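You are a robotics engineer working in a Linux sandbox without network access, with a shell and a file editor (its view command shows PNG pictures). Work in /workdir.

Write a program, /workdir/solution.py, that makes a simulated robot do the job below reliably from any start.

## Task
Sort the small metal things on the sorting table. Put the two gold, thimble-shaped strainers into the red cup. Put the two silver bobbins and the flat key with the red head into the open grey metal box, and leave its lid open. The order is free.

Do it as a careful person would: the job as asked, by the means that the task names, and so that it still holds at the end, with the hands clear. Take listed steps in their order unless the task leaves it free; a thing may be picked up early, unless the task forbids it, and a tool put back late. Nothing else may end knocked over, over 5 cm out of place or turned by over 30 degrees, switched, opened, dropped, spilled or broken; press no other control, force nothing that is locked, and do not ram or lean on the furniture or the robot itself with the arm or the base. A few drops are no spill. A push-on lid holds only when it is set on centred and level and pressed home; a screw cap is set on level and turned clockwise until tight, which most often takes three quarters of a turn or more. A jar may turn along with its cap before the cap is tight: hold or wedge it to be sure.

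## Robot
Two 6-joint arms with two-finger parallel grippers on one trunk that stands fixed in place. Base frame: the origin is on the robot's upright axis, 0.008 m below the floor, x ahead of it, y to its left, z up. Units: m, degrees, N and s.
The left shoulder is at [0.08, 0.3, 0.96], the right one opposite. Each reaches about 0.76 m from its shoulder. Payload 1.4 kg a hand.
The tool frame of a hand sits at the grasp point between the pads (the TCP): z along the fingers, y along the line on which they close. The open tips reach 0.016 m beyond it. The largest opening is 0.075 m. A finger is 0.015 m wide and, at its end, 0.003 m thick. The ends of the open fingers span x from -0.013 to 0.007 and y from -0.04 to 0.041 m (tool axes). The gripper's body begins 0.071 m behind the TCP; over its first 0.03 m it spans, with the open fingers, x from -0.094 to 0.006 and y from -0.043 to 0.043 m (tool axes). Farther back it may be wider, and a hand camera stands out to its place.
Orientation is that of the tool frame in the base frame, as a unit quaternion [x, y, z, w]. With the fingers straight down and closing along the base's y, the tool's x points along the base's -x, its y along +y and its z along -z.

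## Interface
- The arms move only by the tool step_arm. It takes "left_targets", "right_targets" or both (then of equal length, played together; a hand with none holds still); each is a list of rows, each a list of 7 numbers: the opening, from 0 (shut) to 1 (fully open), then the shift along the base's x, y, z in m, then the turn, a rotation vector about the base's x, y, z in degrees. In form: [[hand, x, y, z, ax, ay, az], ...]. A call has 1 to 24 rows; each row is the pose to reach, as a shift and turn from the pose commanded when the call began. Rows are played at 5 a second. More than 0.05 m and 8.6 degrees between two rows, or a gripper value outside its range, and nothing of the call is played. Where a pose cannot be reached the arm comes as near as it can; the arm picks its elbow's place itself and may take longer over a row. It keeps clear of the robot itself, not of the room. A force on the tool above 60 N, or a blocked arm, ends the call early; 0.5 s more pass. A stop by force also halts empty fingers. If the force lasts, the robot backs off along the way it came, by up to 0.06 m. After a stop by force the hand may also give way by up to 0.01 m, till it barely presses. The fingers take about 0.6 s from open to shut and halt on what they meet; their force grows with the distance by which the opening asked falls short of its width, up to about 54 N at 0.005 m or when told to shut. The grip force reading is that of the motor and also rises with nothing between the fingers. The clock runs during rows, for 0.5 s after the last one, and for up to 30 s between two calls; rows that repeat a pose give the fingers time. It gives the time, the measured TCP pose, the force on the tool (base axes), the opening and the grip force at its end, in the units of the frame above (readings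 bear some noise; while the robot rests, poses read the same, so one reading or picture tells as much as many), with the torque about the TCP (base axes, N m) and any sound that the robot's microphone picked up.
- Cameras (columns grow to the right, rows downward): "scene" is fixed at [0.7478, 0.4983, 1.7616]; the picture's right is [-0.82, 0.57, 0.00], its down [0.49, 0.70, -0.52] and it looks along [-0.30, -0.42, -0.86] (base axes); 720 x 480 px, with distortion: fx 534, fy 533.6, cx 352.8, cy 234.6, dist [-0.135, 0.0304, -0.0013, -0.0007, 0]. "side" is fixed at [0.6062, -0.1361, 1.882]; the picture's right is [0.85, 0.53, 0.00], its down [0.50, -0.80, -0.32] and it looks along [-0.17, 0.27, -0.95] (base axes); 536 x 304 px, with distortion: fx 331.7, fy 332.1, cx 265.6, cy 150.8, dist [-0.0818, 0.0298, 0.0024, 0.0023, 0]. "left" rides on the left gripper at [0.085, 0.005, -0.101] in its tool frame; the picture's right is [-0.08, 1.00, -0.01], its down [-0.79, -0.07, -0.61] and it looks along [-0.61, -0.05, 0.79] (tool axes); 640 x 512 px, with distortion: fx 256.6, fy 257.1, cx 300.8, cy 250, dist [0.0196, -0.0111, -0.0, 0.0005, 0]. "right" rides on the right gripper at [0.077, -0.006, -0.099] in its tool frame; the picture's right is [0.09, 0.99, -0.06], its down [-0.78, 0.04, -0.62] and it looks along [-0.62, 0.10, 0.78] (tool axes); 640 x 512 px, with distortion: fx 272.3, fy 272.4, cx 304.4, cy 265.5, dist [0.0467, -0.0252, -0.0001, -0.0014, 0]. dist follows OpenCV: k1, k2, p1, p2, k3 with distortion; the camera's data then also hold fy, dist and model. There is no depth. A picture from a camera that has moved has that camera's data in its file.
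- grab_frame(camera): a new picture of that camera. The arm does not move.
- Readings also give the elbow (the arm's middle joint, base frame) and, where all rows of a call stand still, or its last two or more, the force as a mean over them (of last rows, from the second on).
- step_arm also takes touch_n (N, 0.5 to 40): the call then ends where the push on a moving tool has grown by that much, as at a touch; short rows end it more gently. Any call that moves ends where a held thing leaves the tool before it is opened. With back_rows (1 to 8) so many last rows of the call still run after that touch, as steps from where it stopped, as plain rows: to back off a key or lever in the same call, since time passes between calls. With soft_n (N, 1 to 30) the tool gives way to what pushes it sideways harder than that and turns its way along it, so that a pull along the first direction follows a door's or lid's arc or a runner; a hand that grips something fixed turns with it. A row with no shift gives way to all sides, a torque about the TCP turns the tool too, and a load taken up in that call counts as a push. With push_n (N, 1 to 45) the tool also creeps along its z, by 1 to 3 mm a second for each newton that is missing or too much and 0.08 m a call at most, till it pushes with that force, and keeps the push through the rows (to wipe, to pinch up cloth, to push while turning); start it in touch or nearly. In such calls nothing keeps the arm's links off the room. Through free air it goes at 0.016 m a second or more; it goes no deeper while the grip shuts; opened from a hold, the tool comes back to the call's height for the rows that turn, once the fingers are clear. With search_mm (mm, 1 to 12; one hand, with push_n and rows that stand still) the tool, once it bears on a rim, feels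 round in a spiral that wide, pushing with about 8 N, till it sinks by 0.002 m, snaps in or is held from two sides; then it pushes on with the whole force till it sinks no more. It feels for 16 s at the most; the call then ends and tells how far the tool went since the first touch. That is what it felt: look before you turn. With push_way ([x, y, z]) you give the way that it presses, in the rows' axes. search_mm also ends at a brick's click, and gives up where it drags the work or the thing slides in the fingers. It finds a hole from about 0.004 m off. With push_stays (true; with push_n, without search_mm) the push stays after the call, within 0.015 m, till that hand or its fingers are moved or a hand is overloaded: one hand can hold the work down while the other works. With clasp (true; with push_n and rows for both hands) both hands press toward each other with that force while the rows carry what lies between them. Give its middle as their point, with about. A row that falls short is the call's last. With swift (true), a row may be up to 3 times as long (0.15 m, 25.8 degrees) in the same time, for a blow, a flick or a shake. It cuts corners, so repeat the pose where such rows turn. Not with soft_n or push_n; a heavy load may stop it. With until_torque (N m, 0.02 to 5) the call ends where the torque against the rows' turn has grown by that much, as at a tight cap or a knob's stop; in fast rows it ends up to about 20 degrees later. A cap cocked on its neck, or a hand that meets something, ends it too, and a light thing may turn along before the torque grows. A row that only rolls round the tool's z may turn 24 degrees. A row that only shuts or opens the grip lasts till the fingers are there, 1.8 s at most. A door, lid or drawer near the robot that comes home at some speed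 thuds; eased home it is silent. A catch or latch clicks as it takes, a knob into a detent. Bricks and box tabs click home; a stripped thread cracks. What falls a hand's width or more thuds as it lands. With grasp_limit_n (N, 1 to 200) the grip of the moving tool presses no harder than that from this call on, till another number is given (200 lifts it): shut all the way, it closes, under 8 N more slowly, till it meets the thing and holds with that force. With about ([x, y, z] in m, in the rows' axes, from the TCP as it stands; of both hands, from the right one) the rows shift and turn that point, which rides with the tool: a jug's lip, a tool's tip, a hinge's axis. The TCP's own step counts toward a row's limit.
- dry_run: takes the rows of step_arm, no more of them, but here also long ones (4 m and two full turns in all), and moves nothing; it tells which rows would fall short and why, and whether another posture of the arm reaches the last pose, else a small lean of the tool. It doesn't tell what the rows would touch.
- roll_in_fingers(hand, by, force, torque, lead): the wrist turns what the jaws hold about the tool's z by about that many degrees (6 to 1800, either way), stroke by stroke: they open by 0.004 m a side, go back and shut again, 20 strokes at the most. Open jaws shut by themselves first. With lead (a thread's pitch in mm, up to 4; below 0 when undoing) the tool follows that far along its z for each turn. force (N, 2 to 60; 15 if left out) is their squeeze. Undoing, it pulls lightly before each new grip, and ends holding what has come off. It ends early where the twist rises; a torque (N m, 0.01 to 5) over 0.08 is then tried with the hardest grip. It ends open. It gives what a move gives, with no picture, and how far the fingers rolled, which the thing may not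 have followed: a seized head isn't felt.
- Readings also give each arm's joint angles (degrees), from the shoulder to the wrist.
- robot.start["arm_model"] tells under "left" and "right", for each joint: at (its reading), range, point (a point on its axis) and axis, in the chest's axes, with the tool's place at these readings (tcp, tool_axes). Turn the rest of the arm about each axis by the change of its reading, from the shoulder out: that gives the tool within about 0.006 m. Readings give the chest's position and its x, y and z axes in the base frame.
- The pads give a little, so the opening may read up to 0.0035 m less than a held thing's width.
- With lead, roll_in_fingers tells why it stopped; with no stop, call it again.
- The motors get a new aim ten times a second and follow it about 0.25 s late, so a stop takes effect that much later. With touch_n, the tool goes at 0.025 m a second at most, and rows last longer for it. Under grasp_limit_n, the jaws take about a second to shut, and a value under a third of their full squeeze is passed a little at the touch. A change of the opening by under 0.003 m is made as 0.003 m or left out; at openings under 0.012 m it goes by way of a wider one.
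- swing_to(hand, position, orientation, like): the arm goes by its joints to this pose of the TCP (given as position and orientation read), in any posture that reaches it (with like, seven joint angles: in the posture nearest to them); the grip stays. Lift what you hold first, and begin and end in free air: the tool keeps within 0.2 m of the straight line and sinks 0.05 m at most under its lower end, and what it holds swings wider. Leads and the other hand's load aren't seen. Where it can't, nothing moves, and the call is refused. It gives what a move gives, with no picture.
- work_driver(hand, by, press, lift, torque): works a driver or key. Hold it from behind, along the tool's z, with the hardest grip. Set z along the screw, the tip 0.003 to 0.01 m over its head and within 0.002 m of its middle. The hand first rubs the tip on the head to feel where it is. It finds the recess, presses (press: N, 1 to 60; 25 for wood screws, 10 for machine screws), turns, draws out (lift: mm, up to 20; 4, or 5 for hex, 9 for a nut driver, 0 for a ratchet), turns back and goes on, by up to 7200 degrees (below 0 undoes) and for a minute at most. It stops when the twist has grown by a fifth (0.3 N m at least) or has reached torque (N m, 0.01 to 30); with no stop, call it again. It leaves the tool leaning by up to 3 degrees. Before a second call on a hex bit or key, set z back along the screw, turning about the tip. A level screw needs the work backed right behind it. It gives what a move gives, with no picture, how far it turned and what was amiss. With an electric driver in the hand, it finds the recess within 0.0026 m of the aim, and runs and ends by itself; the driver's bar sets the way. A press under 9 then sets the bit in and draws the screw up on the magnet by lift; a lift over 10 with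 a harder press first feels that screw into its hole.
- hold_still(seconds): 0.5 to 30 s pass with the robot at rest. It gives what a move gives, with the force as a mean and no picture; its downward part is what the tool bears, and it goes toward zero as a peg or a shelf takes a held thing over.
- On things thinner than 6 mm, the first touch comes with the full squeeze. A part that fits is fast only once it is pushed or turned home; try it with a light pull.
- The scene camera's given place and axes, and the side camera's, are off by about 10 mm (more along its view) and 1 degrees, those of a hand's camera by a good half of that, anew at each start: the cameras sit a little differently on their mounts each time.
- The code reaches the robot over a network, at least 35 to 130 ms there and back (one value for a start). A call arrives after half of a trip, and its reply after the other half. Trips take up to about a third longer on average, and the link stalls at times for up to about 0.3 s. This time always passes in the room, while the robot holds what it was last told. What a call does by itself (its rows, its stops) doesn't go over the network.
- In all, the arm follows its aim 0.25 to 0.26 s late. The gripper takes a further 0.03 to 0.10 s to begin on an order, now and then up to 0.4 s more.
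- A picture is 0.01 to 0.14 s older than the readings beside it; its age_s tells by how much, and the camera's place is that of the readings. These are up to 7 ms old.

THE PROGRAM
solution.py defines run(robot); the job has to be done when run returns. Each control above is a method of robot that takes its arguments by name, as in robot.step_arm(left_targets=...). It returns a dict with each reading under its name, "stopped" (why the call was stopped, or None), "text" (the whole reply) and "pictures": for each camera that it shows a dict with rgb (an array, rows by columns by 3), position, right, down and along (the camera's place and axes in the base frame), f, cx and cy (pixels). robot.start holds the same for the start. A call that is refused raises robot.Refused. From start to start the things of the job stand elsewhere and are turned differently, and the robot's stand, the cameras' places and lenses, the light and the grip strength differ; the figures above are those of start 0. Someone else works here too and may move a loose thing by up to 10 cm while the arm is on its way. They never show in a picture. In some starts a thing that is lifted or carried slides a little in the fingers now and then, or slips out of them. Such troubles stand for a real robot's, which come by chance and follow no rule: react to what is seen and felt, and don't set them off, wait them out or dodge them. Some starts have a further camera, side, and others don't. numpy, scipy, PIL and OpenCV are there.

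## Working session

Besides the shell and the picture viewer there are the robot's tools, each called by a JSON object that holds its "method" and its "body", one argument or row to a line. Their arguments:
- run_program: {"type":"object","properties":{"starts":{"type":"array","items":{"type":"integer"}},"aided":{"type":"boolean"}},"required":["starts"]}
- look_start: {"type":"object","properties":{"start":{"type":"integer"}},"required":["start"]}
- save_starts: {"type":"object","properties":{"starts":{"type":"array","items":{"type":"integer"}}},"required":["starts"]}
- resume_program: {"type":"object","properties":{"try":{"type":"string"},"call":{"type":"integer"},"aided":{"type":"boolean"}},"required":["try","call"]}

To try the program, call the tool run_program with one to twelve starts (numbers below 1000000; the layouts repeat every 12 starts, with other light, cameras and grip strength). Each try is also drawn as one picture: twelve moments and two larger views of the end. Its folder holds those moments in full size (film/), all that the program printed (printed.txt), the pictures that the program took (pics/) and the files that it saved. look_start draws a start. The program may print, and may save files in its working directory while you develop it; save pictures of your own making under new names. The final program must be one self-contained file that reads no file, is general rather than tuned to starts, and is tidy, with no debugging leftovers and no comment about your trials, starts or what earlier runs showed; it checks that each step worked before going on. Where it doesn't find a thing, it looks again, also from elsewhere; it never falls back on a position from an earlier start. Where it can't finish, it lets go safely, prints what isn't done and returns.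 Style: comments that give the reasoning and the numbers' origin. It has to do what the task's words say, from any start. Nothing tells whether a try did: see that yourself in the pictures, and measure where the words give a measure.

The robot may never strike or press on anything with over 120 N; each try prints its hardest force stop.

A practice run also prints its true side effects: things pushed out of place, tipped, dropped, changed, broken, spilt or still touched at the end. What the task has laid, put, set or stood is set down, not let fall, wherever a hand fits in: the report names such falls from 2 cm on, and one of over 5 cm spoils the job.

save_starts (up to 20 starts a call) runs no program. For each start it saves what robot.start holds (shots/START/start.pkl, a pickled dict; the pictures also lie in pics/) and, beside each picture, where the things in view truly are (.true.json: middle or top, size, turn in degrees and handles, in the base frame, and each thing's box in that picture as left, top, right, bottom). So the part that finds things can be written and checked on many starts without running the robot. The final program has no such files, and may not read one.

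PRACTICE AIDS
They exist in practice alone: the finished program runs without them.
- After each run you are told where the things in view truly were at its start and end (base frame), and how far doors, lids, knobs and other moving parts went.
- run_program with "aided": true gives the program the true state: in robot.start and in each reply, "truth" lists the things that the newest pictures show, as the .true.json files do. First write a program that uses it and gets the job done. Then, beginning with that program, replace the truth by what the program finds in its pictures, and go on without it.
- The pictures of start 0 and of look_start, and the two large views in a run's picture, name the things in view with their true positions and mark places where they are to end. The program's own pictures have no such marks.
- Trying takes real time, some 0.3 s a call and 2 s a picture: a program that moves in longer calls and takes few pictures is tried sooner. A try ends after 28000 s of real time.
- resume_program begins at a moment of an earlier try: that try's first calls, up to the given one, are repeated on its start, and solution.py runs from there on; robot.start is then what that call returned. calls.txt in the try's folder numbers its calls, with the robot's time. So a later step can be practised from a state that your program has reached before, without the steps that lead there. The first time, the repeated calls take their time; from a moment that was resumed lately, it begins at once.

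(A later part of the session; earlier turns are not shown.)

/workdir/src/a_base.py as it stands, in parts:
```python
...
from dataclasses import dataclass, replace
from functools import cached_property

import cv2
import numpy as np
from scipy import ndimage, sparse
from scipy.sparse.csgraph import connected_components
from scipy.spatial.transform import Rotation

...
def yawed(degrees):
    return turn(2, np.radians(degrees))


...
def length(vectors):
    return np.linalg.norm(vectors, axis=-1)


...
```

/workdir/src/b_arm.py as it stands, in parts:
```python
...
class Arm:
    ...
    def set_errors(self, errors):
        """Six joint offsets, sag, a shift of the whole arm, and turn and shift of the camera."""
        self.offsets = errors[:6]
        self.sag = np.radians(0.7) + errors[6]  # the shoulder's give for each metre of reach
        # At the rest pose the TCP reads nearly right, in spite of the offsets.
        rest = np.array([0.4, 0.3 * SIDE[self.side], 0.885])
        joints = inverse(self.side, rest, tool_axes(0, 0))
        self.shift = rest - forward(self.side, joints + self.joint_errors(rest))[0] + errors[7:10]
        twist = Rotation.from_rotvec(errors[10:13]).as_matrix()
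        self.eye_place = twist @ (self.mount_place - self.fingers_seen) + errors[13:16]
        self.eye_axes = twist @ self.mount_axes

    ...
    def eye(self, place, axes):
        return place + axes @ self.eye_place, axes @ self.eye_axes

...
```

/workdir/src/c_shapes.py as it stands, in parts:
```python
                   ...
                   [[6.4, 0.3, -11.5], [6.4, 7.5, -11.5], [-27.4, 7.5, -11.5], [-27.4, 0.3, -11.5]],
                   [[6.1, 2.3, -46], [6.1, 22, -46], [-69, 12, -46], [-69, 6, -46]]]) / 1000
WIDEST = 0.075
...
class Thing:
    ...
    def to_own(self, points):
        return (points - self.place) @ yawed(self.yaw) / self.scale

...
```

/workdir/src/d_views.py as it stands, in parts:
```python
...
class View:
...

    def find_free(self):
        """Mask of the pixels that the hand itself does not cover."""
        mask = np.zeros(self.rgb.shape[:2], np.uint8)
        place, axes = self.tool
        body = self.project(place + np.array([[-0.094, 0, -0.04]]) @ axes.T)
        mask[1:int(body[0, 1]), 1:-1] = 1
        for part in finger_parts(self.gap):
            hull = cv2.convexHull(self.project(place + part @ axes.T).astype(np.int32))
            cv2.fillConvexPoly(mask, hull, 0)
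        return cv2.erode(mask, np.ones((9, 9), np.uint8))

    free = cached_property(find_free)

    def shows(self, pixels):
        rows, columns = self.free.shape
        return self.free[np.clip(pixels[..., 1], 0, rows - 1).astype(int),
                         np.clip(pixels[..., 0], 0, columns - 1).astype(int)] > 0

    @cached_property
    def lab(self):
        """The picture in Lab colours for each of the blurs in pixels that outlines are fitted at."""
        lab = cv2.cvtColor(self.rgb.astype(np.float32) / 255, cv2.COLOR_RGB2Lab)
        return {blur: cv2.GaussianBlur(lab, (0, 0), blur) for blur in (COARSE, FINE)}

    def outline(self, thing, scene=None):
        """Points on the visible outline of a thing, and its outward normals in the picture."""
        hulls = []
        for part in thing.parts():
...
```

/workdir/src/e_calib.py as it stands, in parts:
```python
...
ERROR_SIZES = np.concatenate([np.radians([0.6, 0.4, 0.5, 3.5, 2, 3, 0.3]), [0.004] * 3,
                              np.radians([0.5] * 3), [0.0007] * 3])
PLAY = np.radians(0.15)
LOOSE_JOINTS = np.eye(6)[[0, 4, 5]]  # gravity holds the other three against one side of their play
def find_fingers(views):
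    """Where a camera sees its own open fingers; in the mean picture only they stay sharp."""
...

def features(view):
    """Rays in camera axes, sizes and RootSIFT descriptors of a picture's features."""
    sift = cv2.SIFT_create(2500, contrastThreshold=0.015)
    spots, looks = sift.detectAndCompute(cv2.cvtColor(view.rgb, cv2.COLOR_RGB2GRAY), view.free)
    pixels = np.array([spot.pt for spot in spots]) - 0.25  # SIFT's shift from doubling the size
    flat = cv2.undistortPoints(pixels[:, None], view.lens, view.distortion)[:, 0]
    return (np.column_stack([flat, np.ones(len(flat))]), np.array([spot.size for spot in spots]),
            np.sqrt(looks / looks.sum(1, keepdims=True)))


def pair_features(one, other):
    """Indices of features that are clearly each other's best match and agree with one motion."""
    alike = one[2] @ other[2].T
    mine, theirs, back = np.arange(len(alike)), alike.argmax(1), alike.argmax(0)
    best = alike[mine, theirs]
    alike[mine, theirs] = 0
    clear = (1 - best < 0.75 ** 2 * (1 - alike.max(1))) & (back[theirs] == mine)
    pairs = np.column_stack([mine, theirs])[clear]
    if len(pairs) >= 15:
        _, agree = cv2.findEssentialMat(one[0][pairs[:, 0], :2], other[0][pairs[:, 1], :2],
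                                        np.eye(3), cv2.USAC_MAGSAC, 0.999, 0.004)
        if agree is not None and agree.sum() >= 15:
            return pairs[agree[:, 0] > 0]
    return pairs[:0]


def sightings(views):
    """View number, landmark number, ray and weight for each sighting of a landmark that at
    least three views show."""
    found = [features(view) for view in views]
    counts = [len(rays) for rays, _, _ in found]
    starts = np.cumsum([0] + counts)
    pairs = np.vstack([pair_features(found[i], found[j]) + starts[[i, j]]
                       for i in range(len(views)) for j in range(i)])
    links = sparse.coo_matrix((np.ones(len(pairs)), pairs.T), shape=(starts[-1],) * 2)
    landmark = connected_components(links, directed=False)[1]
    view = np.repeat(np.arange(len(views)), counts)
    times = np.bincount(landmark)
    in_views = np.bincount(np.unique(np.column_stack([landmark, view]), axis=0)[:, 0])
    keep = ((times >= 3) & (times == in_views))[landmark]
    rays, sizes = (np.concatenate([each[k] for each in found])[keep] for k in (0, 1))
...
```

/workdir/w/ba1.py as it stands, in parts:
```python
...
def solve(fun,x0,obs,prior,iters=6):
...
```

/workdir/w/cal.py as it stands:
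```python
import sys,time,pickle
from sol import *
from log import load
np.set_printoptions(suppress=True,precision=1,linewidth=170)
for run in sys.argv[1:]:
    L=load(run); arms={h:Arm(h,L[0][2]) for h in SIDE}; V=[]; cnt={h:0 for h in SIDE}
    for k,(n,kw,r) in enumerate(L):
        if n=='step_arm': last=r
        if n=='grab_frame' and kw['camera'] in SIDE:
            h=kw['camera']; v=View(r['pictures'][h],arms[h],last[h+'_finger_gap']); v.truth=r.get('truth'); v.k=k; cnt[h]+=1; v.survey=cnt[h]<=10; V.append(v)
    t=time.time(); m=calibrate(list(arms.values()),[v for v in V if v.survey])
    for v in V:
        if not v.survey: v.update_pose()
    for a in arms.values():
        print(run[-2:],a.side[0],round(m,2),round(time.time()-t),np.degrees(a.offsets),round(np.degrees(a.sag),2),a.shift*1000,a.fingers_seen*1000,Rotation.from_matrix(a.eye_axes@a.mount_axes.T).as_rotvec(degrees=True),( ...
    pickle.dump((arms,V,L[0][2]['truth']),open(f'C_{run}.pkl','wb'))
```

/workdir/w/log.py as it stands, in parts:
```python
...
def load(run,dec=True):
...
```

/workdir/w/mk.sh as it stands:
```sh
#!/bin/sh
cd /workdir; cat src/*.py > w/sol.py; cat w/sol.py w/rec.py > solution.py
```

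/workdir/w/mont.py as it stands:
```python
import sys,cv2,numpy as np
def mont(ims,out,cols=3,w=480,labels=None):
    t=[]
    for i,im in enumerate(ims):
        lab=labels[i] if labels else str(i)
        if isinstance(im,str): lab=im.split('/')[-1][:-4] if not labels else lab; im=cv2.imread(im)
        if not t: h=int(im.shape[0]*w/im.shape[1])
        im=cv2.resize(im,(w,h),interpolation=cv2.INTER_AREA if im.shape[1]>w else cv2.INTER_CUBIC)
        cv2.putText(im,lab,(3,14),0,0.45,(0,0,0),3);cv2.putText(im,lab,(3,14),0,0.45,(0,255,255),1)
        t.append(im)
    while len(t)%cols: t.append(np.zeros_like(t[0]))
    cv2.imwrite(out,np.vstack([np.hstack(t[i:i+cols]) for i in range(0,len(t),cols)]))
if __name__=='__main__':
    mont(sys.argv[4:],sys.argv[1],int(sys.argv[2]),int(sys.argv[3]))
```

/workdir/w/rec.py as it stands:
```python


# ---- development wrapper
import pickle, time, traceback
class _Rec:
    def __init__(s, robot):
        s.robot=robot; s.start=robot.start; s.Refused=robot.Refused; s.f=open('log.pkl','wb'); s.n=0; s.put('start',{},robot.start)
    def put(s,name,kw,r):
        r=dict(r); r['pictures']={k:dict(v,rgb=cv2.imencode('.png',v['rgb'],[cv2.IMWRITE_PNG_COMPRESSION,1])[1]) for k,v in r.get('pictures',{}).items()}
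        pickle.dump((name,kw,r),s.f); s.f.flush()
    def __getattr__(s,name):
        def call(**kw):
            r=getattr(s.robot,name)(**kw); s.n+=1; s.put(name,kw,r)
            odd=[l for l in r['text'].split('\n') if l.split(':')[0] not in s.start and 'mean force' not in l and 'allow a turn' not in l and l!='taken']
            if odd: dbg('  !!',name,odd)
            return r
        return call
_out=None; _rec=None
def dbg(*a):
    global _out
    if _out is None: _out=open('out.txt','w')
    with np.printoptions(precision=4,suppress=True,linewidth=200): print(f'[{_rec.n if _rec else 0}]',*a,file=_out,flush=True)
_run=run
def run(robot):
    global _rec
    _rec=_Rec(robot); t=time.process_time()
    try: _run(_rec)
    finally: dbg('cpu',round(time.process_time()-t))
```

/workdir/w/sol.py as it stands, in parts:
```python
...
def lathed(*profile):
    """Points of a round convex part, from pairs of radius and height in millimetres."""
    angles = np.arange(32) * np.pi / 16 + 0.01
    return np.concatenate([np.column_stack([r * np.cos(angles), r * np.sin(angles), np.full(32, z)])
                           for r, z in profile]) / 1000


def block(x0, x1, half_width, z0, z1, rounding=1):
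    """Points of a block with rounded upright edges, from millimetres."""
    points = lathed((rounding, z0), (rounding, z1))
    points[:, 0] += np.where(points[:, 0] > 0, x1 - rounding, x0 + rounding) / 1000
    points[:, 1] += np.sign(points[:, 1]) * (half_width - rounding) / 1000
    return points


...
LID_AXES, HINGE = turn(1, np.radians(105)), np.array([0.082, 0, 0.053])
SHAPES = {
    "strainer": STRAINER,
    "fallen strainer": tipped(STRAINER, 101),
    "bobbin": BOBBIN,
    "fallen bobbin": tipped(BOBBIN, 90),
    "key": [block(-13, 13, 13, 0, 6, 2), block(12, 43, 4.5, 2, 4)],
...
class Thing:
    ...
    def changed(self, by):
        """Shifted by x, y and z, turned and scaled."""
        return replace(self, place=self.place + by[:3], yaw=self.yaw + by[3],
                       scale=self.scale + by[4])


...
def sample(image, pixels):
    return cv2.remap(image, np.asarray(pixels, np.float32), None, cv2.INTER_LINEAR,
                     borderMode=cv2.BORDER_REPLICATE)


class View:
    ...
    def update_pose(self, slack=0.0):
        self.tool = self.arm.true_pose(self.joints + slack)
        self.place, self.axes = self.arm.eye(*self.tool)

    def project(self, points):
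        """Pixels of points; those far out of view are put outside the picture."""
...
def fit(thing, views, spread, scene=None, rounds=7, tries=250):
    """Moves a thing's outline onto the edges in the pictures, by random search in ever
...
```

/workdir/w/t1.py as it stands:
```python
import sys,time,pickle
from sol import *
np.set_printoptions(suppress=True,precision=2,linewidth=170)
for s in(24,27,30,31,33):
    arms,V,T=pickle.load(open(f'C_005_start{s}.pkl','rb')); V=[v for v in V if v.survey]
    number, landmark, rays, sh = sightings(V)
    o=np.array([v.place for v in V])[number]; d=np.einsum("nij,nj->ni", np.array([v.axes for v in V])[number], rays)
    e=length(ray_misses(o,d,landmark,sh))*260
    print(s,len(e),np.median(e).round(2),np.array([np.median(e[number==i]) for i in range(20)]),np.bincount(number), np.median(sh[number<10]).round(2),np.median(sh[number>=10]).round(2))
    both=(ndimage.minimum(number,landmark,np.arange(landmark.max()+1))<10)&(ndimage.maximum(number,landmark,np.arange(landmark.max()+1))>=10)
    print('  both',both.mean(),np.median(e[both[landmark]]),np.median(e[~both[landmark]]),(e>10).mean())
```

View /workdir/w/m.png

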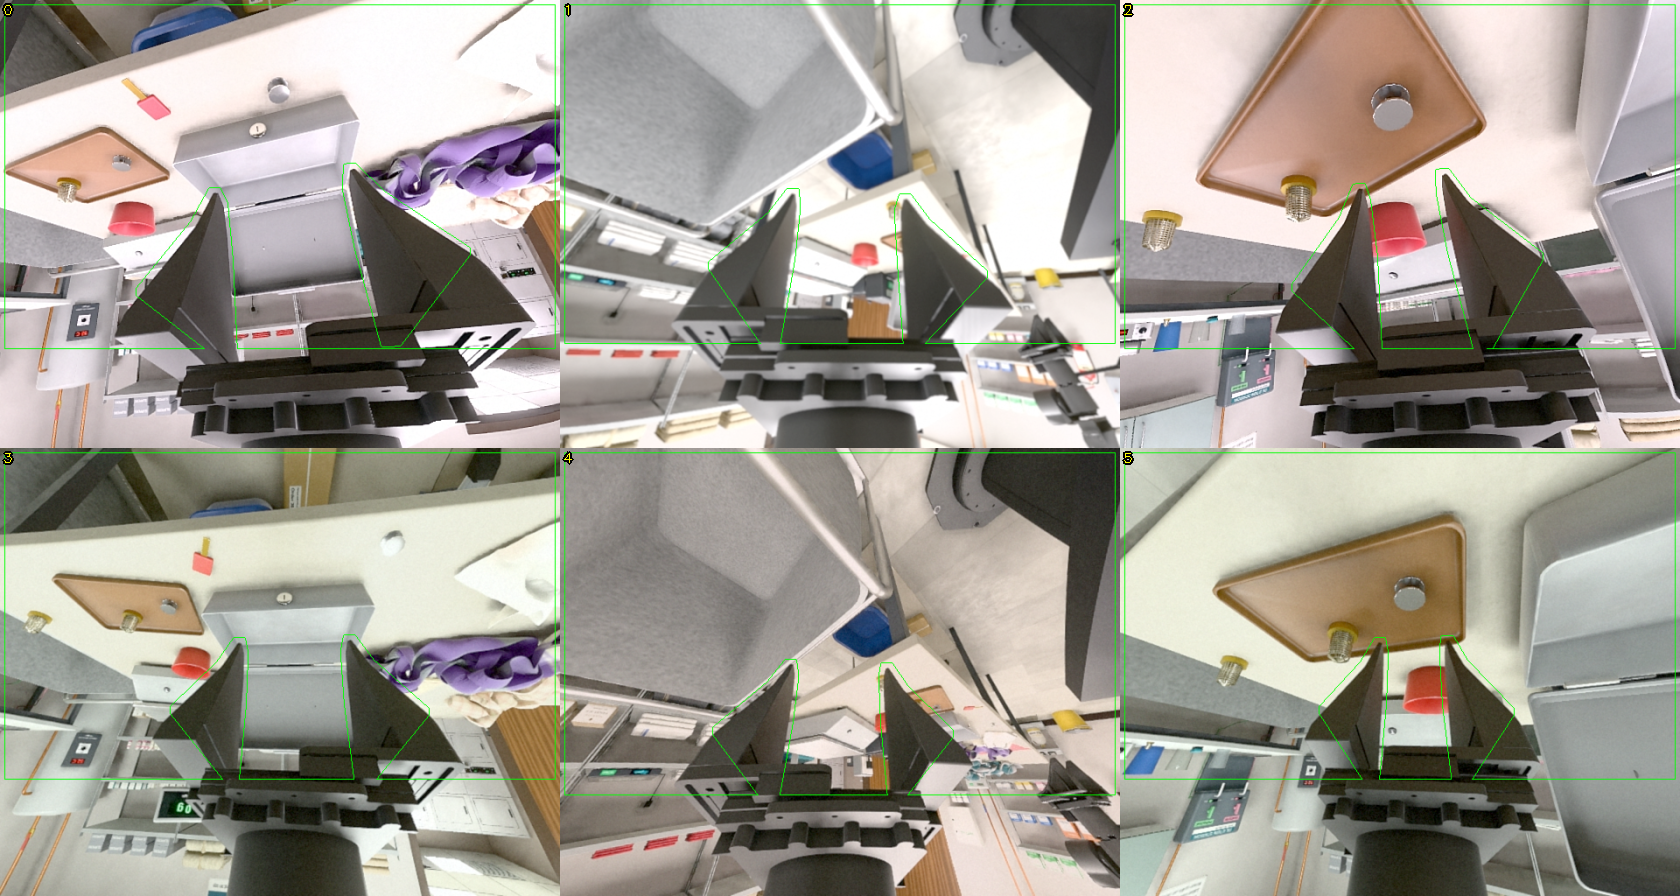

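```bash
cd /workdir; python - <<'EOF'
import re
s=open('src/c_shapes.py').read()
s=s.replace("[[6.1, 2.3, -46], [6.1, 22, -46], [-69, 12, -46], [-69, 6, -46]]","[[6, 3, -58], [6, 27.2, -58], [-83, 14, -58], [-83, 8, -58]]")
open('src/c_shapes.py','w').write(s)
s=open('src/d_views.py').read()
s=s.replace("[[-0.094, 0, -0.04]]","[[0.006, 0, -0.056]]").replace('''    def find_free(self):''','''    @cached_property
    def free(self):''').replace('''
    free = cached_property(find_free)
''','')
open('src/d_views.py','w').write(s)
EOF
w/mk.sh; cd w; export OMP_NUM_THREADS=1 OPENBLAS_NUM_THREADS=1; (python cal.py 005_start{24..29} > o1 2>&1 & python cal.py 005_start{30..35} > o2 2>&1; wait); cat o1 o2 | cut -c1-100; python t1.py 2>/dev/null
```

```text
24 l 0.14 4 [-0.2  0.1  0.2 -1.7  0.3  0.6] 1.02 [-6.3  1.1  5. ] [ 6.4  2.7 -8.8] [ 0.2  0.2 -0.1] 
24 r 0.14 4 [ 0.   0.1 -0.   1.2  0.9 -3.7] 1.11 [ 6.  -1.3  1.1] [ 1.5 -3.2  2.3] [-0.  -0.1 -0.2] 
25 l 0.09 6 [ 0.1  0.3  0.2 -0.2 -0.7  2.8] 0.87 [ 0.2 -1.3  3.8] [  1.6   3.5 -19.3] [ 0.3 -0.1  0.
25 r 0.09 6 [-0.3  0.2 -0.   3.2  2.3  2.8] 1.03 [14.7 -6.8  0.3] [-2.  -3.5 -5.6] [-0.1  0.6  0. ] 
26 l 0.11 4 [ 0.1  0.1  0.1  4.1  0.5 -1.1] 0.72 [19.  -0.2 -0.9] [ 7.3  5.2 -9.4] [-0.2 -0.1 -0. ] 
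26 r 0.11 4 [ 0.1  0.1  0.   1.4 -1.5 -0.8] 0.86 [5.6 3.5 0.3] [ 3.   2.7 -2.9] [ 0.   0.4 -0. ] [ 0
27 l 0.19 5 [-0.   0.1 -0.1  3.5 -1.2 -1.3] 0.72 [16.5  7.7  0.6] [-4.   0.2  4.2] [-0.3 -0.9 -0. ] 
27 r 0.19 5 [ 0.5 -0.1 -0.8 -1.5 -2.6 -3.7] 1.02 [-12.9   4.4  -3.3] [-4.3 -3.   3.8] [-0.2  0.2 -0.
28 l 0.15 4 [-0.2  0.3  0.3  4.6  2.4  0.3] 0.91 [21.9 -5.6  2.2] [-6.4  2.8  2. ] [ 0.3 -0.4  0. ] 
28 r 0.15 4 [ 0.3  0.4  0.4  1.8 -1.2 -0.6] 0.92 [10.3  1.7  0.8] [-2.3 -3.2  0.1] [-0.4 -0.4 -0.1] 
29 l 0.25 5 [ 0.2 -0.   0.   2.4  1.  -2.1] 0.7 [10.6 -0.9 -0.3] [ 5.8 -3.4 -7.3] [-0.1 -0.2 -0.1] [
29 r 0.25 5 [-0.1  0.2  0.   1.1 -0.8 -5.7] 0.7 [4.9 5.7 1.5] [-4.7 -7.3  0.7] [-0.6  0.9 -0.2] [-0.
30 l 0.16 5 [-0.3  0.   0.1  1.5  0.1  0.5] 0.73 [7.6 1.4 0.1] [ 8.7  2.5 -5.4] [-0.1 -0.2  0. ] [-0
30 r 0.16 5 [ 0.4  0.1 -0.2 -1.7 -0.1  1.1] 0.86 [-7.9 -3.2  3.5] [ 4.2  0.6 -0.8] [ 0.6 -0.5  0.1] 
31 l 0.19 5 [-0.3 -0.2 -0.2  2.7 -0.  -0.1] 0.69 [10.   4.1  0.8] [-4.5  0.1  5.3] [-0.3  0.  -0. ] 
31 r 0.19 5 [ 0.2 -0.1 -0.   4.5  0.2  2.4] 0.69 [18.9 -5.7 -6.8] [-2.2 -5.9  7.2] [ 0.6 -0.   0.1] 
32 l 0.13 5 [-0.1 -0.1  0.1  2.2  0.5 -3.9] 0.64 [10.1  6.7  0.2] [-7.   6.4  8.7] [-0.1 -0.  -0.1] 
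32 r 0.13 5 [ 0.3 -0.2 -0.1  1.  -0.4  0.8] 0.81 [ 3.3 -5.4 -1.8] [-5.2  1.   3.1] [-0.8  0.4 -0.1] 
33 l 0.1 5 [-0.3  0.1  0.  -2.5  0.4 -3.7] 0.88 [-9.9  5.   3.4] [ 6.3  3.1 -5.2] [ 0.2 -0.7 -0.1] [
33 r 0.1 5 [ 0.4 -0.  -0.1  1.8 -0.9 -0.5] 0.97 [ 7.2 -0.2  0.4] [ 4.   0.  -0.3] [-0.   0.  -0.1] [
34 l 0.14 5 [-0.2  0.2  0.1  4.  -0.3 -1.7] 0.84 [19.   4.7  0.8] [ 5.4 -3.3 -1.4] [-0.7  0.2 -0. ] 
34 r 0.14 5 [ 0.4  0.2 -0.2  2.2 -0.8  0.7] 0.88 [ 7.9 -1.9 -1.5] [-0.8 -3.8 -1.9] [ 0.1  0.7 -0.1] 
35 l 0.1 5 [-0.3  0.2  0.1  0.2  3.1  0.8] 0.85 [ 0.9 -7.   2.8] [3.3 5.4 9.2] [-0.2  0.2 -0. ] [-0.
35 r 0.1 5 [ 0.1  0.2 -0.1 -0.6  1.3  2.2] 1.04 [-1.7 -6.6  2.6] [-7.8 -2.3  6. ] [-0.1  0.2 -0.1] [
24 340 0.14 [0.12  nan 0.14 0.13  nan 0.14 0.12 0.21 0.13 0.23 0.11 0.1   nan 0.18  nan 0.14 0.15 0.38 0.22 0.21] [11  0  9 19  0  3 45 36 28  2 27 19  0 41  0 31 32  2 16 19] 0.89 0.83
  both 0.5833333333333334 0.13643043992623669 0.1735596268893376 0.020588235294117647
27 183 0.24 [0.11  nan  nan 0.39 0.26 0.1  0.14 1.09 0.4  0.48 0.12  nan  nan 0.37 0.15 0.2  0.43 3.86 0.36 0.26] [ 6  0  0  3  5  6 21  2  7 12 26  0  0 14 13 17 30  2  9 10] 0.9 0.88
  both 0.6363636363636364 0.24244922611950748 0.21353839592882515 0.03825136612021858
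30 155 0.2 [   nan    nan    nan   0.21    nan    nan   0.17    nan   0.4  260.82   0.13   0.12   0.03   0.19   0.17   0.24   0.24   0.26 261.44   0.21] [ 0  0  0  6  0  0 21  0  1  2 38  2  1 17 14 13  8  4  2 26] 0.89 0.88
  both 0.6041666666666666 0.2060616734684378 0.17822397459138672 0.07096774193548387
31 35 0.22 [ nan  nan  nan  nan  nan  nan 0.32  nan 0.26 0.61 0.08  nan  nan  nan  nan  nan 0.68  nan 1.26 0.22] [0 0 0 0 0 0 9 0 5 2 7 0 0 0 0 0 2 0 2 8] 0.83 0.85
  both 1.0 0.21542452833715364 nan 0.0
33 449 0.13 [0.14  nan  nan 0.25 0.18 0.14 0.14 0.34 0.1  0.19 0.12 0.1   nan 0.12 0.11 0.14 0.13  nan 0.23 0.08] [20  0  0 19 11 11 40  2 33 20 84 11  0 32 16 42 54  0 10 44] 0.87 0.89
  both 0.4701492537313433 0.13285890451205853 0.12679503745767598 0.013363028953229399
```

```bash
cd /workdir; python - <<'EOF'
s=open('src/e_calib.py').read()
i=s.index('def features(view)')
s=s[:i]+'''def features(view):
    """Rays in camera axes, sizes and RootSIFT descriptors of a picture's features."""
    def rays(pixels):
        """A stereographic map: in it things keep their shape when the wide camera turns."""
        flat = (pixels - [340, 280]) / 600
        square = (flat ** 2).sum(-1, keepdims=True)
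        return np.concatenate([2 * flat, 1 - square], -1) / (1 + square)

    canvas = np.stack(np.meshgrid(np.arange(680), np.arange(440)), -1)
    source = view.project(view.place + rays(canvas) @ view.axes.T)
    spots, looks = cv2.SIFT_create(2000, contrastThreshold=0.015).detectAndCompute(
        sample(cv2.cvtColor(view.rgb, cv2.COLOR_RGB2GRAY), source), sample(view.free, source))
    pixels = np.array([spot.pt for spot in spots]) - 0.25  # SIFT's shift from doubling the size
    return (rays(pixels), np.array([spot.size for spot in spots]),
            np.sqrt(looks / looks.sum(1, keepdims=True)))


def shared_features(views):
    """View numbers, rays and a weight for features that are clearly each other's best match."""
    found = [features(view) for view in views]
    numbers, rays, weights = [], [], []
    for (i, one), (j, other) in combinations(enumerate(found), 2):
        alike = one[2] @ other[2].T
        mine, theirs, back = np.arange(len(alike)), alike.argmax(1), alike.argmax(0)
        best = alike[mine, theirs]
        alike[mine, theirs] = 0
        clear = (1 - best < 0.8 ** 2 * (1 - alike.max(1))) & (back[theirs] == mine)  # Lowe's ratio
        mine, theirs = mine[clear], theirs[clear]
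        numbers.append(np.tile([[i], [j]], len(mine)))
        rays.append([one[0][mine], other[0][theirs]])
        weights.append(1 / np.hypot(1, (one[1][mine] + other[1][theirs]) / 10))
    return np.hstack(numbers), np.hstack(rays), np.hstack(weights)


def calibrate(arms, views):
    """Finds the arms' errors as those for which the rays to one feature meet in all pictures.
    Returns how many pairs of rays then meet within a pixel."""
    for arm in arms:
        arm.fingers_seen = find_fingers([view for view in views if view.arm is arm])
        arm.set_errors(np.zeros(16))
    for view in views:
        view.update_pose()
    numbers, rays, sharpness = shared_features(views)

    def misses(unknowns):
        """Misses in pixels; the unknowns count in multiples of their usual size."""
        errors, slack = np.split(unknowns, [16 * len(arms)])
        for arm, own in zip(arms, errors.reshape(-1, 16)):
            arm.set_errors(own * ERROR_SIZES)
        for view, own in zip(views, slack.reshape(-1, 3)):
            view.update_pose(PLAY * own @ LOOSE_JOINTS)
        places = np.array([view.place for view in views])[numbers]
        turned = np.einsum("knij,knj->kni", np.array([view.axes for view in views])[numbers], rays)
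        across = np.cross(turned, places[1] - places[0])
        angles = (across[0] * turned[1]).sum(1) / np.hypot(*length(across))
        return angles * views[0].lens[0, 0] * sharpness

    unknowns = np.zeros(16 * len(arms) + 3 * len(views))
    for tolerance in (16, 8, 4, 4, 2, 2, 1, 1, 0.5, 0.5, 0.5):
        # Gauss-Newton steps, ever harder on false matches.
        now = misses(unknowns)
        slopes = np.array([misses(unknowns + nudge) - now
                           for nudge in np.eye(len(unknowns)) / 1000]) * 1000
        weighted = slopes * (tolerance / (tolerance ** 2 + now ** 2)) ** 2
        unknowns -= np.linalg.solve(weighted @ slopes.T + np.eye(len(unknowns)),
                                    weighted @ now + unknowns)
    calibrate.cov = np.linalg.inv(weighted @ slopes.T + np.eye(len(unknowns))); calibrate.n=len(now) #DEV
    return (np.abs(misses(unknowns)) < 1).sum()


'''
open('src/e_calib.py','w').write(s)
s=open('src/a_base.py').read()
s=s.replace('from functools import cached_property\n','from functools import cached_property\nfrom itertools import combinations\n').replace('from scipy import ndimage, sparse\nfrom scipy.sparse.csgraph import connected_components\n','from scipy import ndimage\n')
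open('src/a_base.py','w').write(s)
s=open('src/b_arm.py').read().replace('np.radians(0.7)','np.radians(0.9)')
open('src/b_arm.py','w').write(s)
s=open('w/cal.py').read()
i=s.index('    for a in arms.values():'); j=s.index('    pickle.dump')
s=s[:i]+'''    sd=np.sqrt(np.diag(calibrate.cov))[:32].reshape(2,16)*ERROR_SIZES
    for a,d in zip(arms.values(),sd):
        print(run[-2:],a.side[0],m,calibrate.n,round(time.time()-t),np.degrees(a.offsets),round(np.degrees(a.sag),2),a.shift*1000,Rotation.from_matrix(a.eye_axes@a.mount_axes.T).as_rotvec(degrees=True),'sd',np.degrees(d[3:6]),flush=True)
'''+s[j:]
open('w/cal.py','w').write(s)
EOF
w/mk.sh; cd w; export OMP_NUM_THREADS=1 OPENBLAS_NUM_THREADS=1; (python cal.py 005_start{24..29} > o1 2>&1 & python cal.py 005_start{30..35} > o2 2>&1; wait); cat o1 o2 | cut -c1-130
cat > ev.py <<'EOF'
import sys,time,pickle
from sol import *
np.set_printoptions(suppress=True,precision=1,linewidth=170)
NM={'inlet strainer':'strainer','bobbin':'bobbin','coin drawer key':'key','coin cup':'cup','amenity tray':'tray','cash box':'box'}
def tt(T):
    out=[]
    for t in T:
        if t['name'] not in NM: continue
        k=NM[t['name']]; p=np.r_[t['centre'][:2],t['foot_top_z'][0]]; yaw=t['yaw']; sc=1
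        if k=='key': p=p-yawed(yaw)[:,0]*.015
        if k in('box','tray'): yaw+=90
        if k=='box': sc=t['size'][0]/.24
        if k=='tray': sc=t['size'][0]/.2
        out.append(Thing(k,p,yaw,sc))
    return sorted(out,key=lambda t:(t.shape,t.place[2]))
if __name__=='__main__':
  for run in sys.argv[1:]:
    arms,V,T=pickle.load(open(f'C_{run}.pkl','rb')); T=tt(T); S=[v for v in V if v.survey]; t0=time.time()
    F=[fit(t,S,[.015,.015,.01,5*(t.shape in'key tray box'),.04*(t.shape in 'cup tray box')],rounds=9) for t in T]
    A=np.array([t.place for t in T]); B=np.array([t.place for t in F]); a=A[:,0]+1j*A[:,1]; b=B[:,0]+1j*B[:,1]
    r=((b-b.mean())*np.conj(a-a.mean())).sum(); r/=abs(r); e=(b-b.mean())-(a-a.mean())*r; dz=(B-A)[:,2]
    print(run[-2:],round(time.time()-t0),''.join(t.shape[:3]+' ' for t in T),(B-A).mean(0)*1000,'xy',abs(e)*1000,'z',(dz-np.median(dz))*1000,'m',np.int32([f.match*100 for f in F]),'sc',np.int32([round((f.scale-t.scale)*100) for f,t in zip(F,T) if t.shape in 'cup tray box']))
EOF
(python ev.py 005_start{24..29} > o1 2>&1 & python ev.py 005_start{30..35} > o2 2>&1; wait); cat o1 o2 | sed 's/bob bob box cup key str str tra//'
```

```text
24 l 2236 5435 5 [-0.2 -0.   0.1 -1.5  0.4  0.5] 1.2 [-6.  -0.7  3.6] [ 0.2  0.3 -0. ] sd [0.2 0.1 0.4]
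24 r 2236 5435 5 [ 0.   0.  -0.3  1.5  0.9 -3.7] 1.35 [5.8 0.3 0.4] [-0.1 -0.1 -0.2] sd [0.2 0.1 0.5]
25 l 3623 8498 6 [ 0.1  0.4  0.2 -0.3 -0.7  2.8] 1.21 [ 0.1 -0.5  4.9] [0.4 0.  0.1] sd [0.2 0.1 0.4]
25 r 3623 8498 6 [-0.2  0.   0.   3.5  2.3  2.9] 1.32 [15.5 -7.8 -0.4] [-0.1  0.5  0. ] sd [0.2 0.1 0.5]
26 l 2624 6186 6 [-0.2  0.1 -0.3  4.5  0.7 -1.7] 1.45 [18.   3.  -2.5] [-0.2  0.   0.2] sd [0.2 0.1 0.5]
26 r 2624 6186 6 [ 0.4 -0.2 -0.1  1.8 -1.5 -0.5] 1.35 [ 6.9  0.5 -0.2] [-0.   0.7 -0.2] sd [0.1 0.1 0.4]
27 l 1963 5639 5 [-0.3  0.1 -0.2  3.6 -1.1 -1.9] 1.13 [15.9  6.2 -1.7] [-0.6 -0.9 -0. ] sd [0.2 0.1 0.4]
27 r 1963 5639 5 [ 0.5  0.1 -0.6 -2.  -2.7 -3.8] 1.25 [-12.    7.7   2.2] [-0.4  0.7  0. ] sd [0.2 0.1 0.5]
28 l 2053 5408 5 [-0.8  0.5 -0.   4.7  2.4 -0.7] 1.52 [20.3  1.7  0.9] [ 0.2 -0.6 -0. ] sd [0.2 0.1 0.5]
28 r 2053 5408 5 [ 0.8  0.5  0.2  2.  -1.1 -0.6] 1.34 [11.2 -4.4  4.3] [-0.2 -0.3 -0.3] sd [0.2 0.1 0.5]
29 l 1663 5057 5 [-0.3  0.2  0.1  2.4  1.  -2.4] 1.37 [11.2  0.8  2.1] [-0.2 -0.3 -0.2] sd [0.2 0.1 0.5]
29 r 1663 5057 5 [ 0.4  0.2  0.1  0.9 -1.  -5.4] 1.28 [4.6 4.9 2.5] [-0.5  1.3 -0.1] sd [0.2 0.1 0.5]
30 l 2619 6262 6 [-0.2  0.4  0.1  1.3  0.2  0.4] 1.31 [7.2 0.1 4.5] [ 0.2 -0.2 -0. ] sd [0.2 0.1 0.4]
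30 r 2619 6262 6 [ 0.2  0.3  0.1 -1.8 -0.   1. ] 1.37 [-6.1 -1.5  5.6] [ 0.7 -0.5 -0. ] sd [0.2 0.1 0.5]
31 l 2076 5641 6 [-0.3  0.3 -0.3  2.4  0.4 -0.8] 1.37 [9.6 1.2 2.5] [-0.4  0.2  0. ] sd [0.2 0.1 0.4]
31 r 2076 5641 6 [0.3 0.  0.  3.7 0.3 2.4] 1.38 [16.1 -4.2 -2. ] [ 0.   0.2 -0.1] sd [0.1 0.1 0.4]
32 l 2832 7195 6 [-0.3 -0.1 -0.1  2.3  0.5 -4.2] 1.06 [ 9.1  4.8 -0.7] [-0.1  0.2 -0.2] sd [0.2 0.1 0.4]
32 r 2832 7195 6 [ 0.3 -0.3  0.   1.  -0.5  0.8] 1.27 [ 4.5 -2.3 -0.4] [-0.7  0.4 -0.1] sd [0.2 0.1 0.5]
33 l 3727 7853 6 [-0.2  0.2 -0.1 -2.7  0.3 -3.6] 1.2 [-10.7   4.3   4.5] [ 0.2 -0.7 -0.2] sd [0.2 0.1 0.4]
33 r 3727 7853 6 [ 0.2  0.   0.2  1.4 -0.9 -0.4] 1.23 [ 7.2 -0.   2.4] [-0.1  0.  -0.4] sd [0.2 0.1 0.4]
34 l 2762 6423 6 [-0.5  0.3 -0.4  4.3 -0.2 -2.2] 1.5 [16.5  6.8  0.2] [-0.9  0.4 -0. ] sd [0.2 0.1 0.4]
34 r 2762 6423 6 [ 0.5  0.2 -0.2  2.2 -0.8  0.5] 1.31 [ 8.9 -2.9 -0.4] [-0.1  0.8 -0.1] sd [0.2 0.1 0.5]
35 l 3341 6762 5 [-0.5  0.2  0.1  0.1  3.1  0.7] 1.11 [-0.3 -6.2  3.2] [-0.2  0.2 -0. ] sd [0.2 0.1 0.4]
35 r 3341 6762 5 [ 0.1  0.1  0.  -0.7  1.3  2.3] 1.34 [-0.2 -6.3  3.4] [-0.1  0.2 -0.1] sd [0.2 0.1 0.5]
24 1   [-0.7  0.  -2.7] xy [1.4 0.7 3.2 0.5 1.2 1.1 0.7 1.1] z [ 0.1  0.5 -2.3 -2.7  0.4 -0.1  0.1 -0.3] m [44 40 28 58 53 53 39 55] sc [ 0  1 -1]
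25 1   [-0.1  0.2 -4.3] xy [0.6 0.8 1.2 0.2 0.8 0.8 0.3 1. ] z [ 1.4  0.9 -3.4 -2.8  1.5 -1.4  1.9 -0.9] m [44 42 31 61 53 57 46 59] sc [-1  2  0]
26 1   [ 0.1 -1.  -4.3] xy [1.4 0.1 2.5 1.7 1.9 0.6 0.4 2.5] z [ 0.5  0.3 -4.7 -3.2  0.8 -0.1  0.1 -0.9] m [42 39 31 59 55 56 42 52] sc [0 2 0]
27 1   [ 0.4 -1.4 -3.7] xy [2.4 0.6 6.2 1.2 2.2 0.5 1.  1.2] z [-0.1  0.1 -1.7 -1.8  0.2  0.5  0.4 -0.9] m [43 28 28 58 54 54 41 52] sc [-1  2  0]
28 1   [ 0.7 -0.4 -7.2] xy [2.5 0.9 2.1 2.5 2.6 3.2 1.1 0.9] z [ 2.6  0.  -0.6 -3.5  1.9  2.6 -0.  -0.6] m [39 36 28 57 53 52 43 51] sc [-2  3  0]
29 1   [-0.5  0.1 -3.4] xy [1.8 0.7 5.1 1.1 2.1 1.3 0.2 1.1] z [ 1.4  0.  -2.8 -2.5  0.8 -0.   0.3 -1.5] m [37 34 26 54 49 48 40 50] sc [ 0  1 -1]
30 1   [ 0.2 -0.7 -5.2] xy [3.3 0.7 5.3 1.8 2.3 0.3 3.  1.4] z [ 1.8  0.6 -2.6 -4.3  1.7  2.6 -1.2 -0.6] m [44 39 30 60 55 57 22 56] sc [-1  2  0]
31 1   [ 0.6 -0.5 -3.6] xy [1.6 0.8 4.6 0.9 1.2 1.1 0.2 1.2] z [ 2.5  0.9 -0.3 -2.6  1.4 -0.9  0.3 -1.1] m [40 39 27 57 50 48 36 52] sc [0 2 0]
32 1   [ 0.6 -0.3 -3.1] xy [1.  0.4 3.6 0.7 1.7 0.6 0.2 1.2] z [ 0.5  0.2 -5.3 -2.7  0.4  0.4 -0.2 -0.9] m [42 42 30 59 51 58 41 55] sc [1 2 0]
33 1   [ 0.2  0.3 -3.6] xy [2.1 0.8 5.9 1.  2.8 1.3 0.1 1.4] z [ 0.   0.2 -3.4 -1.7  0.7  2.1 -0.  -0.4] m [39 44 31 61 50 61 44 56] sc [-1  2 -1]
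34 1   [ 0.8 -0.2 -5. ] xy [3.2 0.8 5.9 1.2 2.4 0.9 0.3 1.2] z [ 1.8  1.1 -1.6 -3.6  1.9 -1.3  0.4 -0.4] m [46 41 32 61 59 60 46 59] sc [-1  2  0]
35 1   [-0.1  0.5 -4.1] xy [2.1 0.2 4.7 1.3 1.5 1.1 0.2 1.6] z [ 1.7  0.4 -2.1 -3.   1.5 -1.9  0.1 -0.1] m [41 40 30 60 54 55 44 58] sc [-1  2 -1]
```

```bash
cd /workdir; sed -i 's/np.radians(0.9)/np.radians(1.35)/' src/b_arm.py; w/mk.sh; cd w; export OMP_NUM_THREADS=1 OPENBLAS_NUM_THREADS=1; (python cal.py 005_start{24..29} > o1 2>&1 & python cal.py 005_start{30..35} > o2 2>&1; wait); cat > t3.py <<'EOF'
from ev import *
from mont import mont
def show(v,things,scene=None,z=2,crop=None,pad=20):
    im=cv2.resize(v.rgb[:,:,::-1],None,fx=z,fy=z,interpolation=cv2.INTER_CUBIC); U=[]
    for t in things:
        u=v.project(v.outline(t,scene)[0]); U.append(u)
        for p in u: cv2.circle(im,np.int32((p+.5)*z),1,(0,200,0),-1)
    if crop:
        u=np.vstack(U)
        if not len(u): return None
        c=(u.min(0)+u.max(0))/2*z; r=int((np.ptp(u,axis=0).max()/2+pad)*z); im=cv2.getRectSubPix(im,(2*r,2*r),tuple(c))
    return im[::-1,::-1].copy()
if __name__=='__main__':
  ims=[]
  for s in range(24,36):
    arms,V,T=pickle.load(open(f'C_005_start{s}.pkl','rb'))
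    print(s,[t['size'] for n in('cash box','coin cup','amenity tray','bobbin','coin drawer key') for t in [t for t in T if t['name']==n][:1]],[(np.round(tt(T)[2].to_own(np.array([t['pivot']]+t['handles']))*tt(T)[2].scale*1000).tolist(),t['now']) for t in T if t['name']=='cash box lid'])
    if s in(25,):
        b=fit(tt(T)[2],V[:10],[.015,.015,.0,5,.04],rounds=9)
        ims+=[show(V[k],[b],crop=1) for k in(0,1,2,4,9,13)]
  mont([i for i in ims if i is not None],'m.png',3,600)
EOF
python t3.py
```

```text
24 [[0.249, 0.167, 0.053], [0.09, 0.088, 0.05], [0.2, 0.13, 0.014], [0.025, 0.025, 0.013], [0.056, 0.026, 0.006]] [([[85.0, 0.0, 54.0], [136.0, 0.0, 219.0]], 105.0)]
25 [[0.233, 0.157, 0.049], [0.09, 0.088, 0.05], [0.2, 0.13, 0.014], [0.025, 0.025, 0.013], [0.056, 0.026, 0.006]] [([[80.0, -0.0, 51.0], [127.0, 0.0, 205.0]], 105.0)]
26 [[0.25, 0.168, 0.053], [0.09, 0.088, 0.05], [0.2, 0.13, 0.014], [0.025, 0.025, 0.013], [0.056, 0.026, 0.006]] [([[86.0, 0.0, 54.0], [136.0, 1.0, 220.0]], 105.0)]
27 [[0.269, 0.181, 0.057], [0.09, 0.088, 0.05], [0.2, 0.13, 0.014], [0.025, 0.025, 0.013], [0.056, 0.026, 0.006]] [([[92.0, -1.0, 58.0], [146.0, -1.0, 236.0]], 105.0)]
28 [[0.267, 0.18, 0.057], [0.09, 0.088, 0.05], [0.2, 0.13, 0.014], [0.025, 0.025, 0.013], [0.056, 0.026, 0.006]] [([[92.0, -1.0, 58.0], [146.0, -1.0, 235.0]], 105.0)]
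29 [[0.232, 0.156, 0.049], [0.09, 0.088, 0.05], [0.2, 0.13, 0.014], [0.025, 0.025, 0.013], [0.056, 0.026, 0.006]] [([[79.0, 0.0, 51.0], [126.0, 1.0, 204.0]], 105.0)]
30 [[0.247, 0.166, 0.052], [0.09, 0.088, 0.05], [0.2, 0.13, 0.014], [0.025, 0.025, 0.013], [0.056, 0.026, 0.006]] [([[85.0, -1.0, 54.0], [136.0, -1.0, 218.0]], 105.0)]
31 [[0.255, 0.171, 0.054], [0.09, 0.088, 0.05], [0.2, 0.13, 0.014], [0.025, 0.025, 0.013], [0.056, 0.026, 0.006]] [([[87.0, -0.0, 55.0], [139.0, 0.0, 224.0]], 105.0)]
32 [[0.27, 0.181, 0.057], [0.09, 0.088, 0.05], [0.2, 0.13, 0.014], [0.025, 0.025, 0.013], [0.056, 0.026, 0.006]] [([[93.0, 1.0, 59.0], [147.0, 2.0, 237.0]], 105.0)]
33 [[0.243, 0.163, 0.052], [0.09, 0.088, 0.05], [0.2, 0.13, 0.014], [0.025, 0.025, 0.013], [0.056, 0.026, 0.006]] [([[84.0, 0.0, 53.0], [133.0, 1.0, 214.0]], 105.0)]
34 [[0.234, 0.157, 0.05], [0.09, 0.088, 0.05], [0.2, 0.13, 0.014], [0.025, 0.025, 0.013], [0.056, 0.026, 0.006]] [([[80.0, 0.0, 51.0], [128.0, -1.0, 205.0]], 105.0)]
35 [[0.259, 0.174, 0.055], [0.09, 0.088, 0.05], [0.2, 0.13, 0.014], [0.025, 0.025, 0.013], [0.056, 0.026, 0.006]] [([[89.0, 1.0, 57.0], [141.0, 0.0, 228.0]], 105.0)]
```

View /workdir/w/m.png

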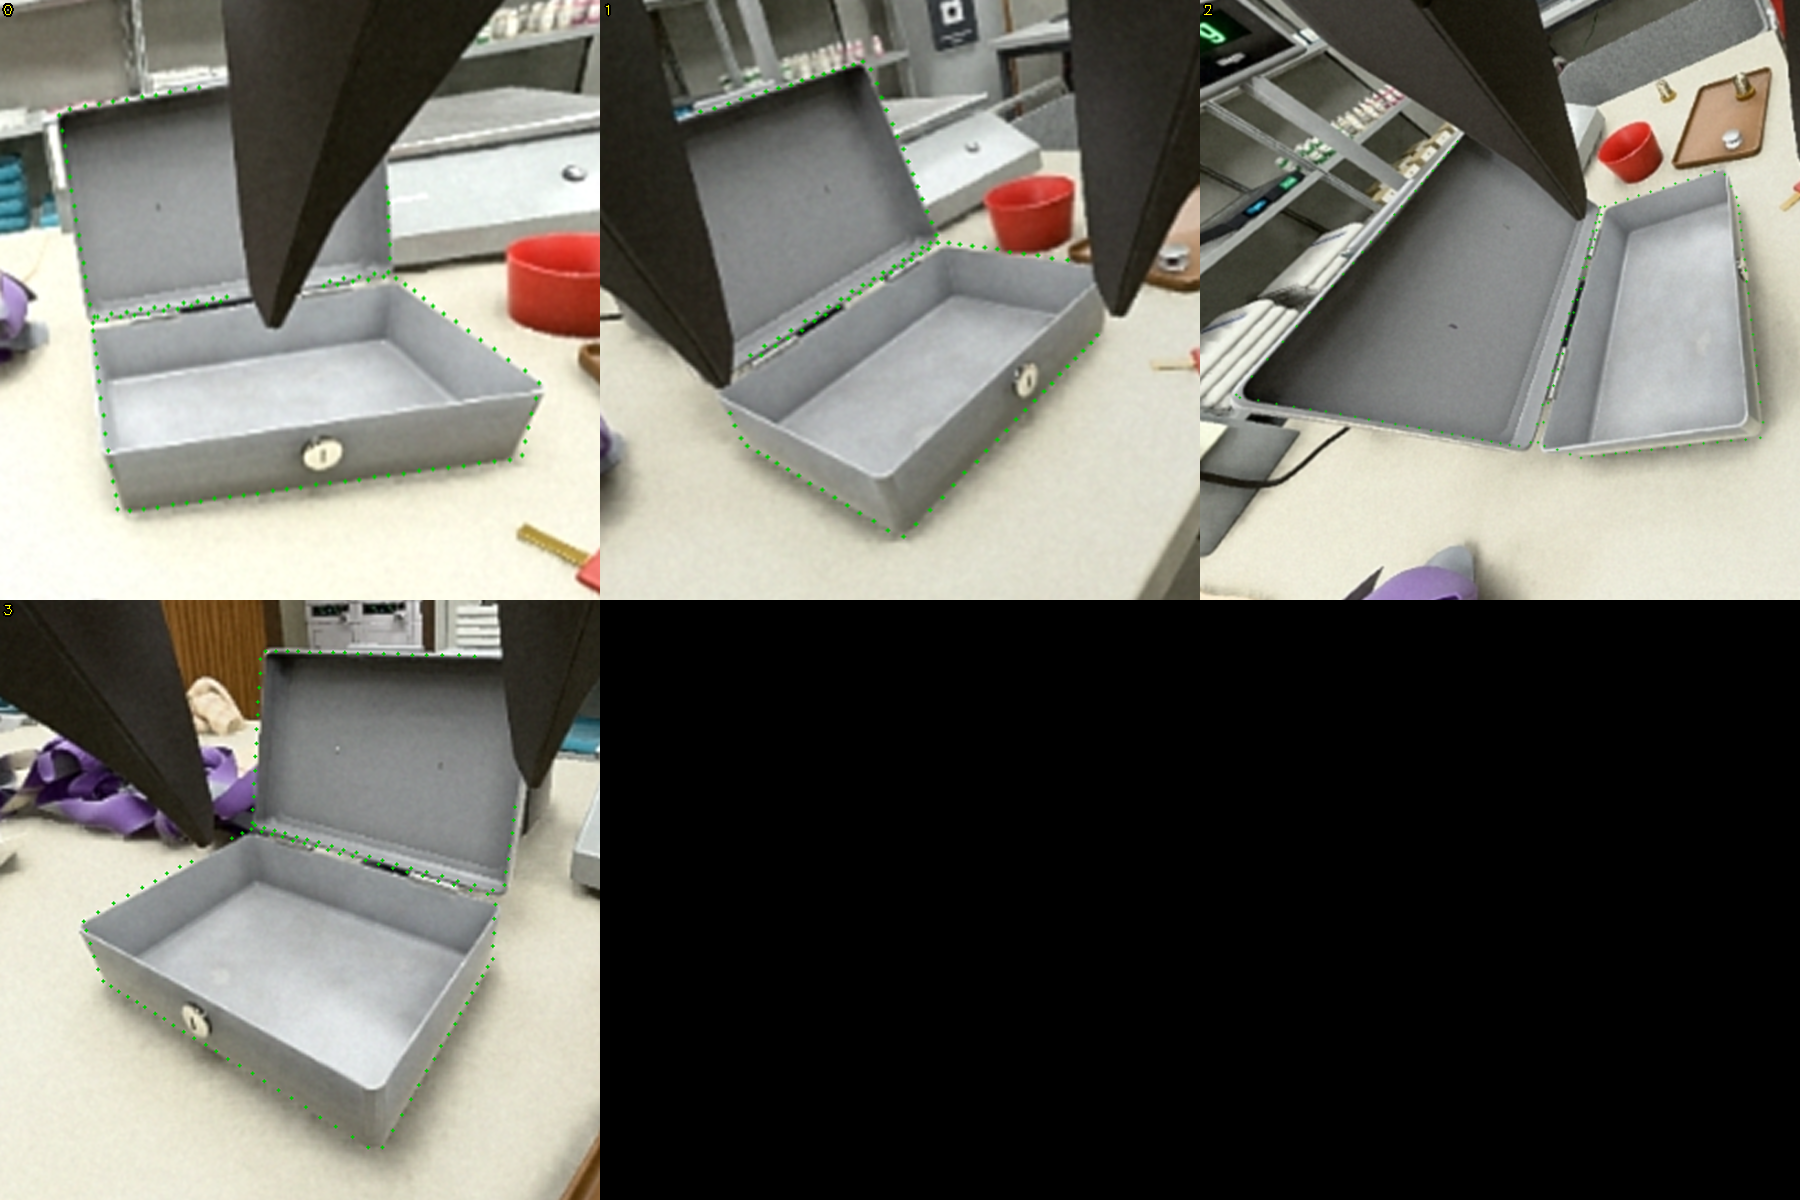

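```bash
cd /workdir/w; export OMP_NUM_THREADS=1 OPENBLAS_NUM_THREADS=1; cat > shp.py <<'EOF'
from ev import *
import sol
k=sys.argv[1]
mk,x={'box':(lambda s:[block(-s[0],s[0],120,0,s[1],s[2]),block(-s[3],0,s[4],0,s[5],s[2])@LID_AXES.T+[s[6]/1000,0,s[7]/1000]],[78,49,7,160,120,18,84,54]),
 'cup':(lambda s:[lathed((s[0],0),(s[1],s[2]))],[37,44,50])}[k]
x=np.array(x,float); D=[]
for s in range(24,36,2 if k=='box' else 1):
    arms,V,T=pickle.load(open(f'C_005_start{s}.pkl','rb')); T=tt(T); S=[v for v in V if v.survey]
    dz=np.median([(fit(t,S,[.01,.01,.01,5*(t.shape in'key tray'),0],rounds=8).place-t.place)[2] for t in T if t.shape not in 'box cup'])
    t=[t for t in T if t.shape==k][0]; D.append([t.changed(np.array([0,0,dz,0,0])),[v for v in S if len(v.outline(t)[0])>30][:7] if k=='box' else S[-4:]+S[7:10]])
def total(x):
    SHAPES[k]=mk(x); return np.mean([fit(t,S,[1e-6]*5,rounds=1,tries=1).match for t,S in D])
for it,st in enumerate((2,1.5,1,1,.5,.5)):
    SHAPES[k]=mk(x)
    for d in D: d[0]=fit(d[0],d[1],np.array([.006,.006,.001 if k=='box' else .003,2*(k=='box'),.02*(k=='box')])*st/2,rounds=6)
    for i in range(len(x)):
        c=[x+np.eye(len(x))[i]*st*j for j in(0,-1,1,-2,2)]; x=c[np.argmax([total(y) for y in c])]
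    print(k,x,total(x).round(3))
print([round(d[0].scale,3) for d in D])
EOF
(python shp.py box > o1 2>&1 & python shp.py cup > o2 2>&1; wait); cat o1 o2
```

```text
box [ 78.  49.   7. 156. 120.  22.  84.  54.] 0.319
box [ 78.  49.   7. 156. 120.  22.  84.  54.] 0.328
box [ 78.  49.   7. 156. 120.  22.  84.  54.] 0.329
box [ 78.  49.   7. 156. 120.  23.  84.  54.] 0.329
box [ 78.5  49.    7.5 156.  119.5  23.5  84.   54. ] 0.331
box [ 78.5  49.    7.5 156.  119.5  23.5  84.   54. ] 0.333
[np.float64(1.034), np.float64(1.038), np.float64(1.116), np.float64(1.028), np.float64(1.106), np.float64(0.962)]
cup [37. 46. 50.] 0.563
cup [37. 46. 50.] 0.572
cup [37. 45. 51.] 0.58
cup [37. 45. 51.] 0.581
cup [37.5 45.  51. ] 0.583
cup [37.5 45.  51. ] 0.585
[np.float64(1.0), np.float64(1.0), np.float64(1.0), np.float64(1.0), np.float64(1.0), np.float64(1.0), np.float64(1.0), np.float64(1.0), np.float64(1.0), np.float64(1.0), np.float64(1.0), np.float64(1.0)]
```

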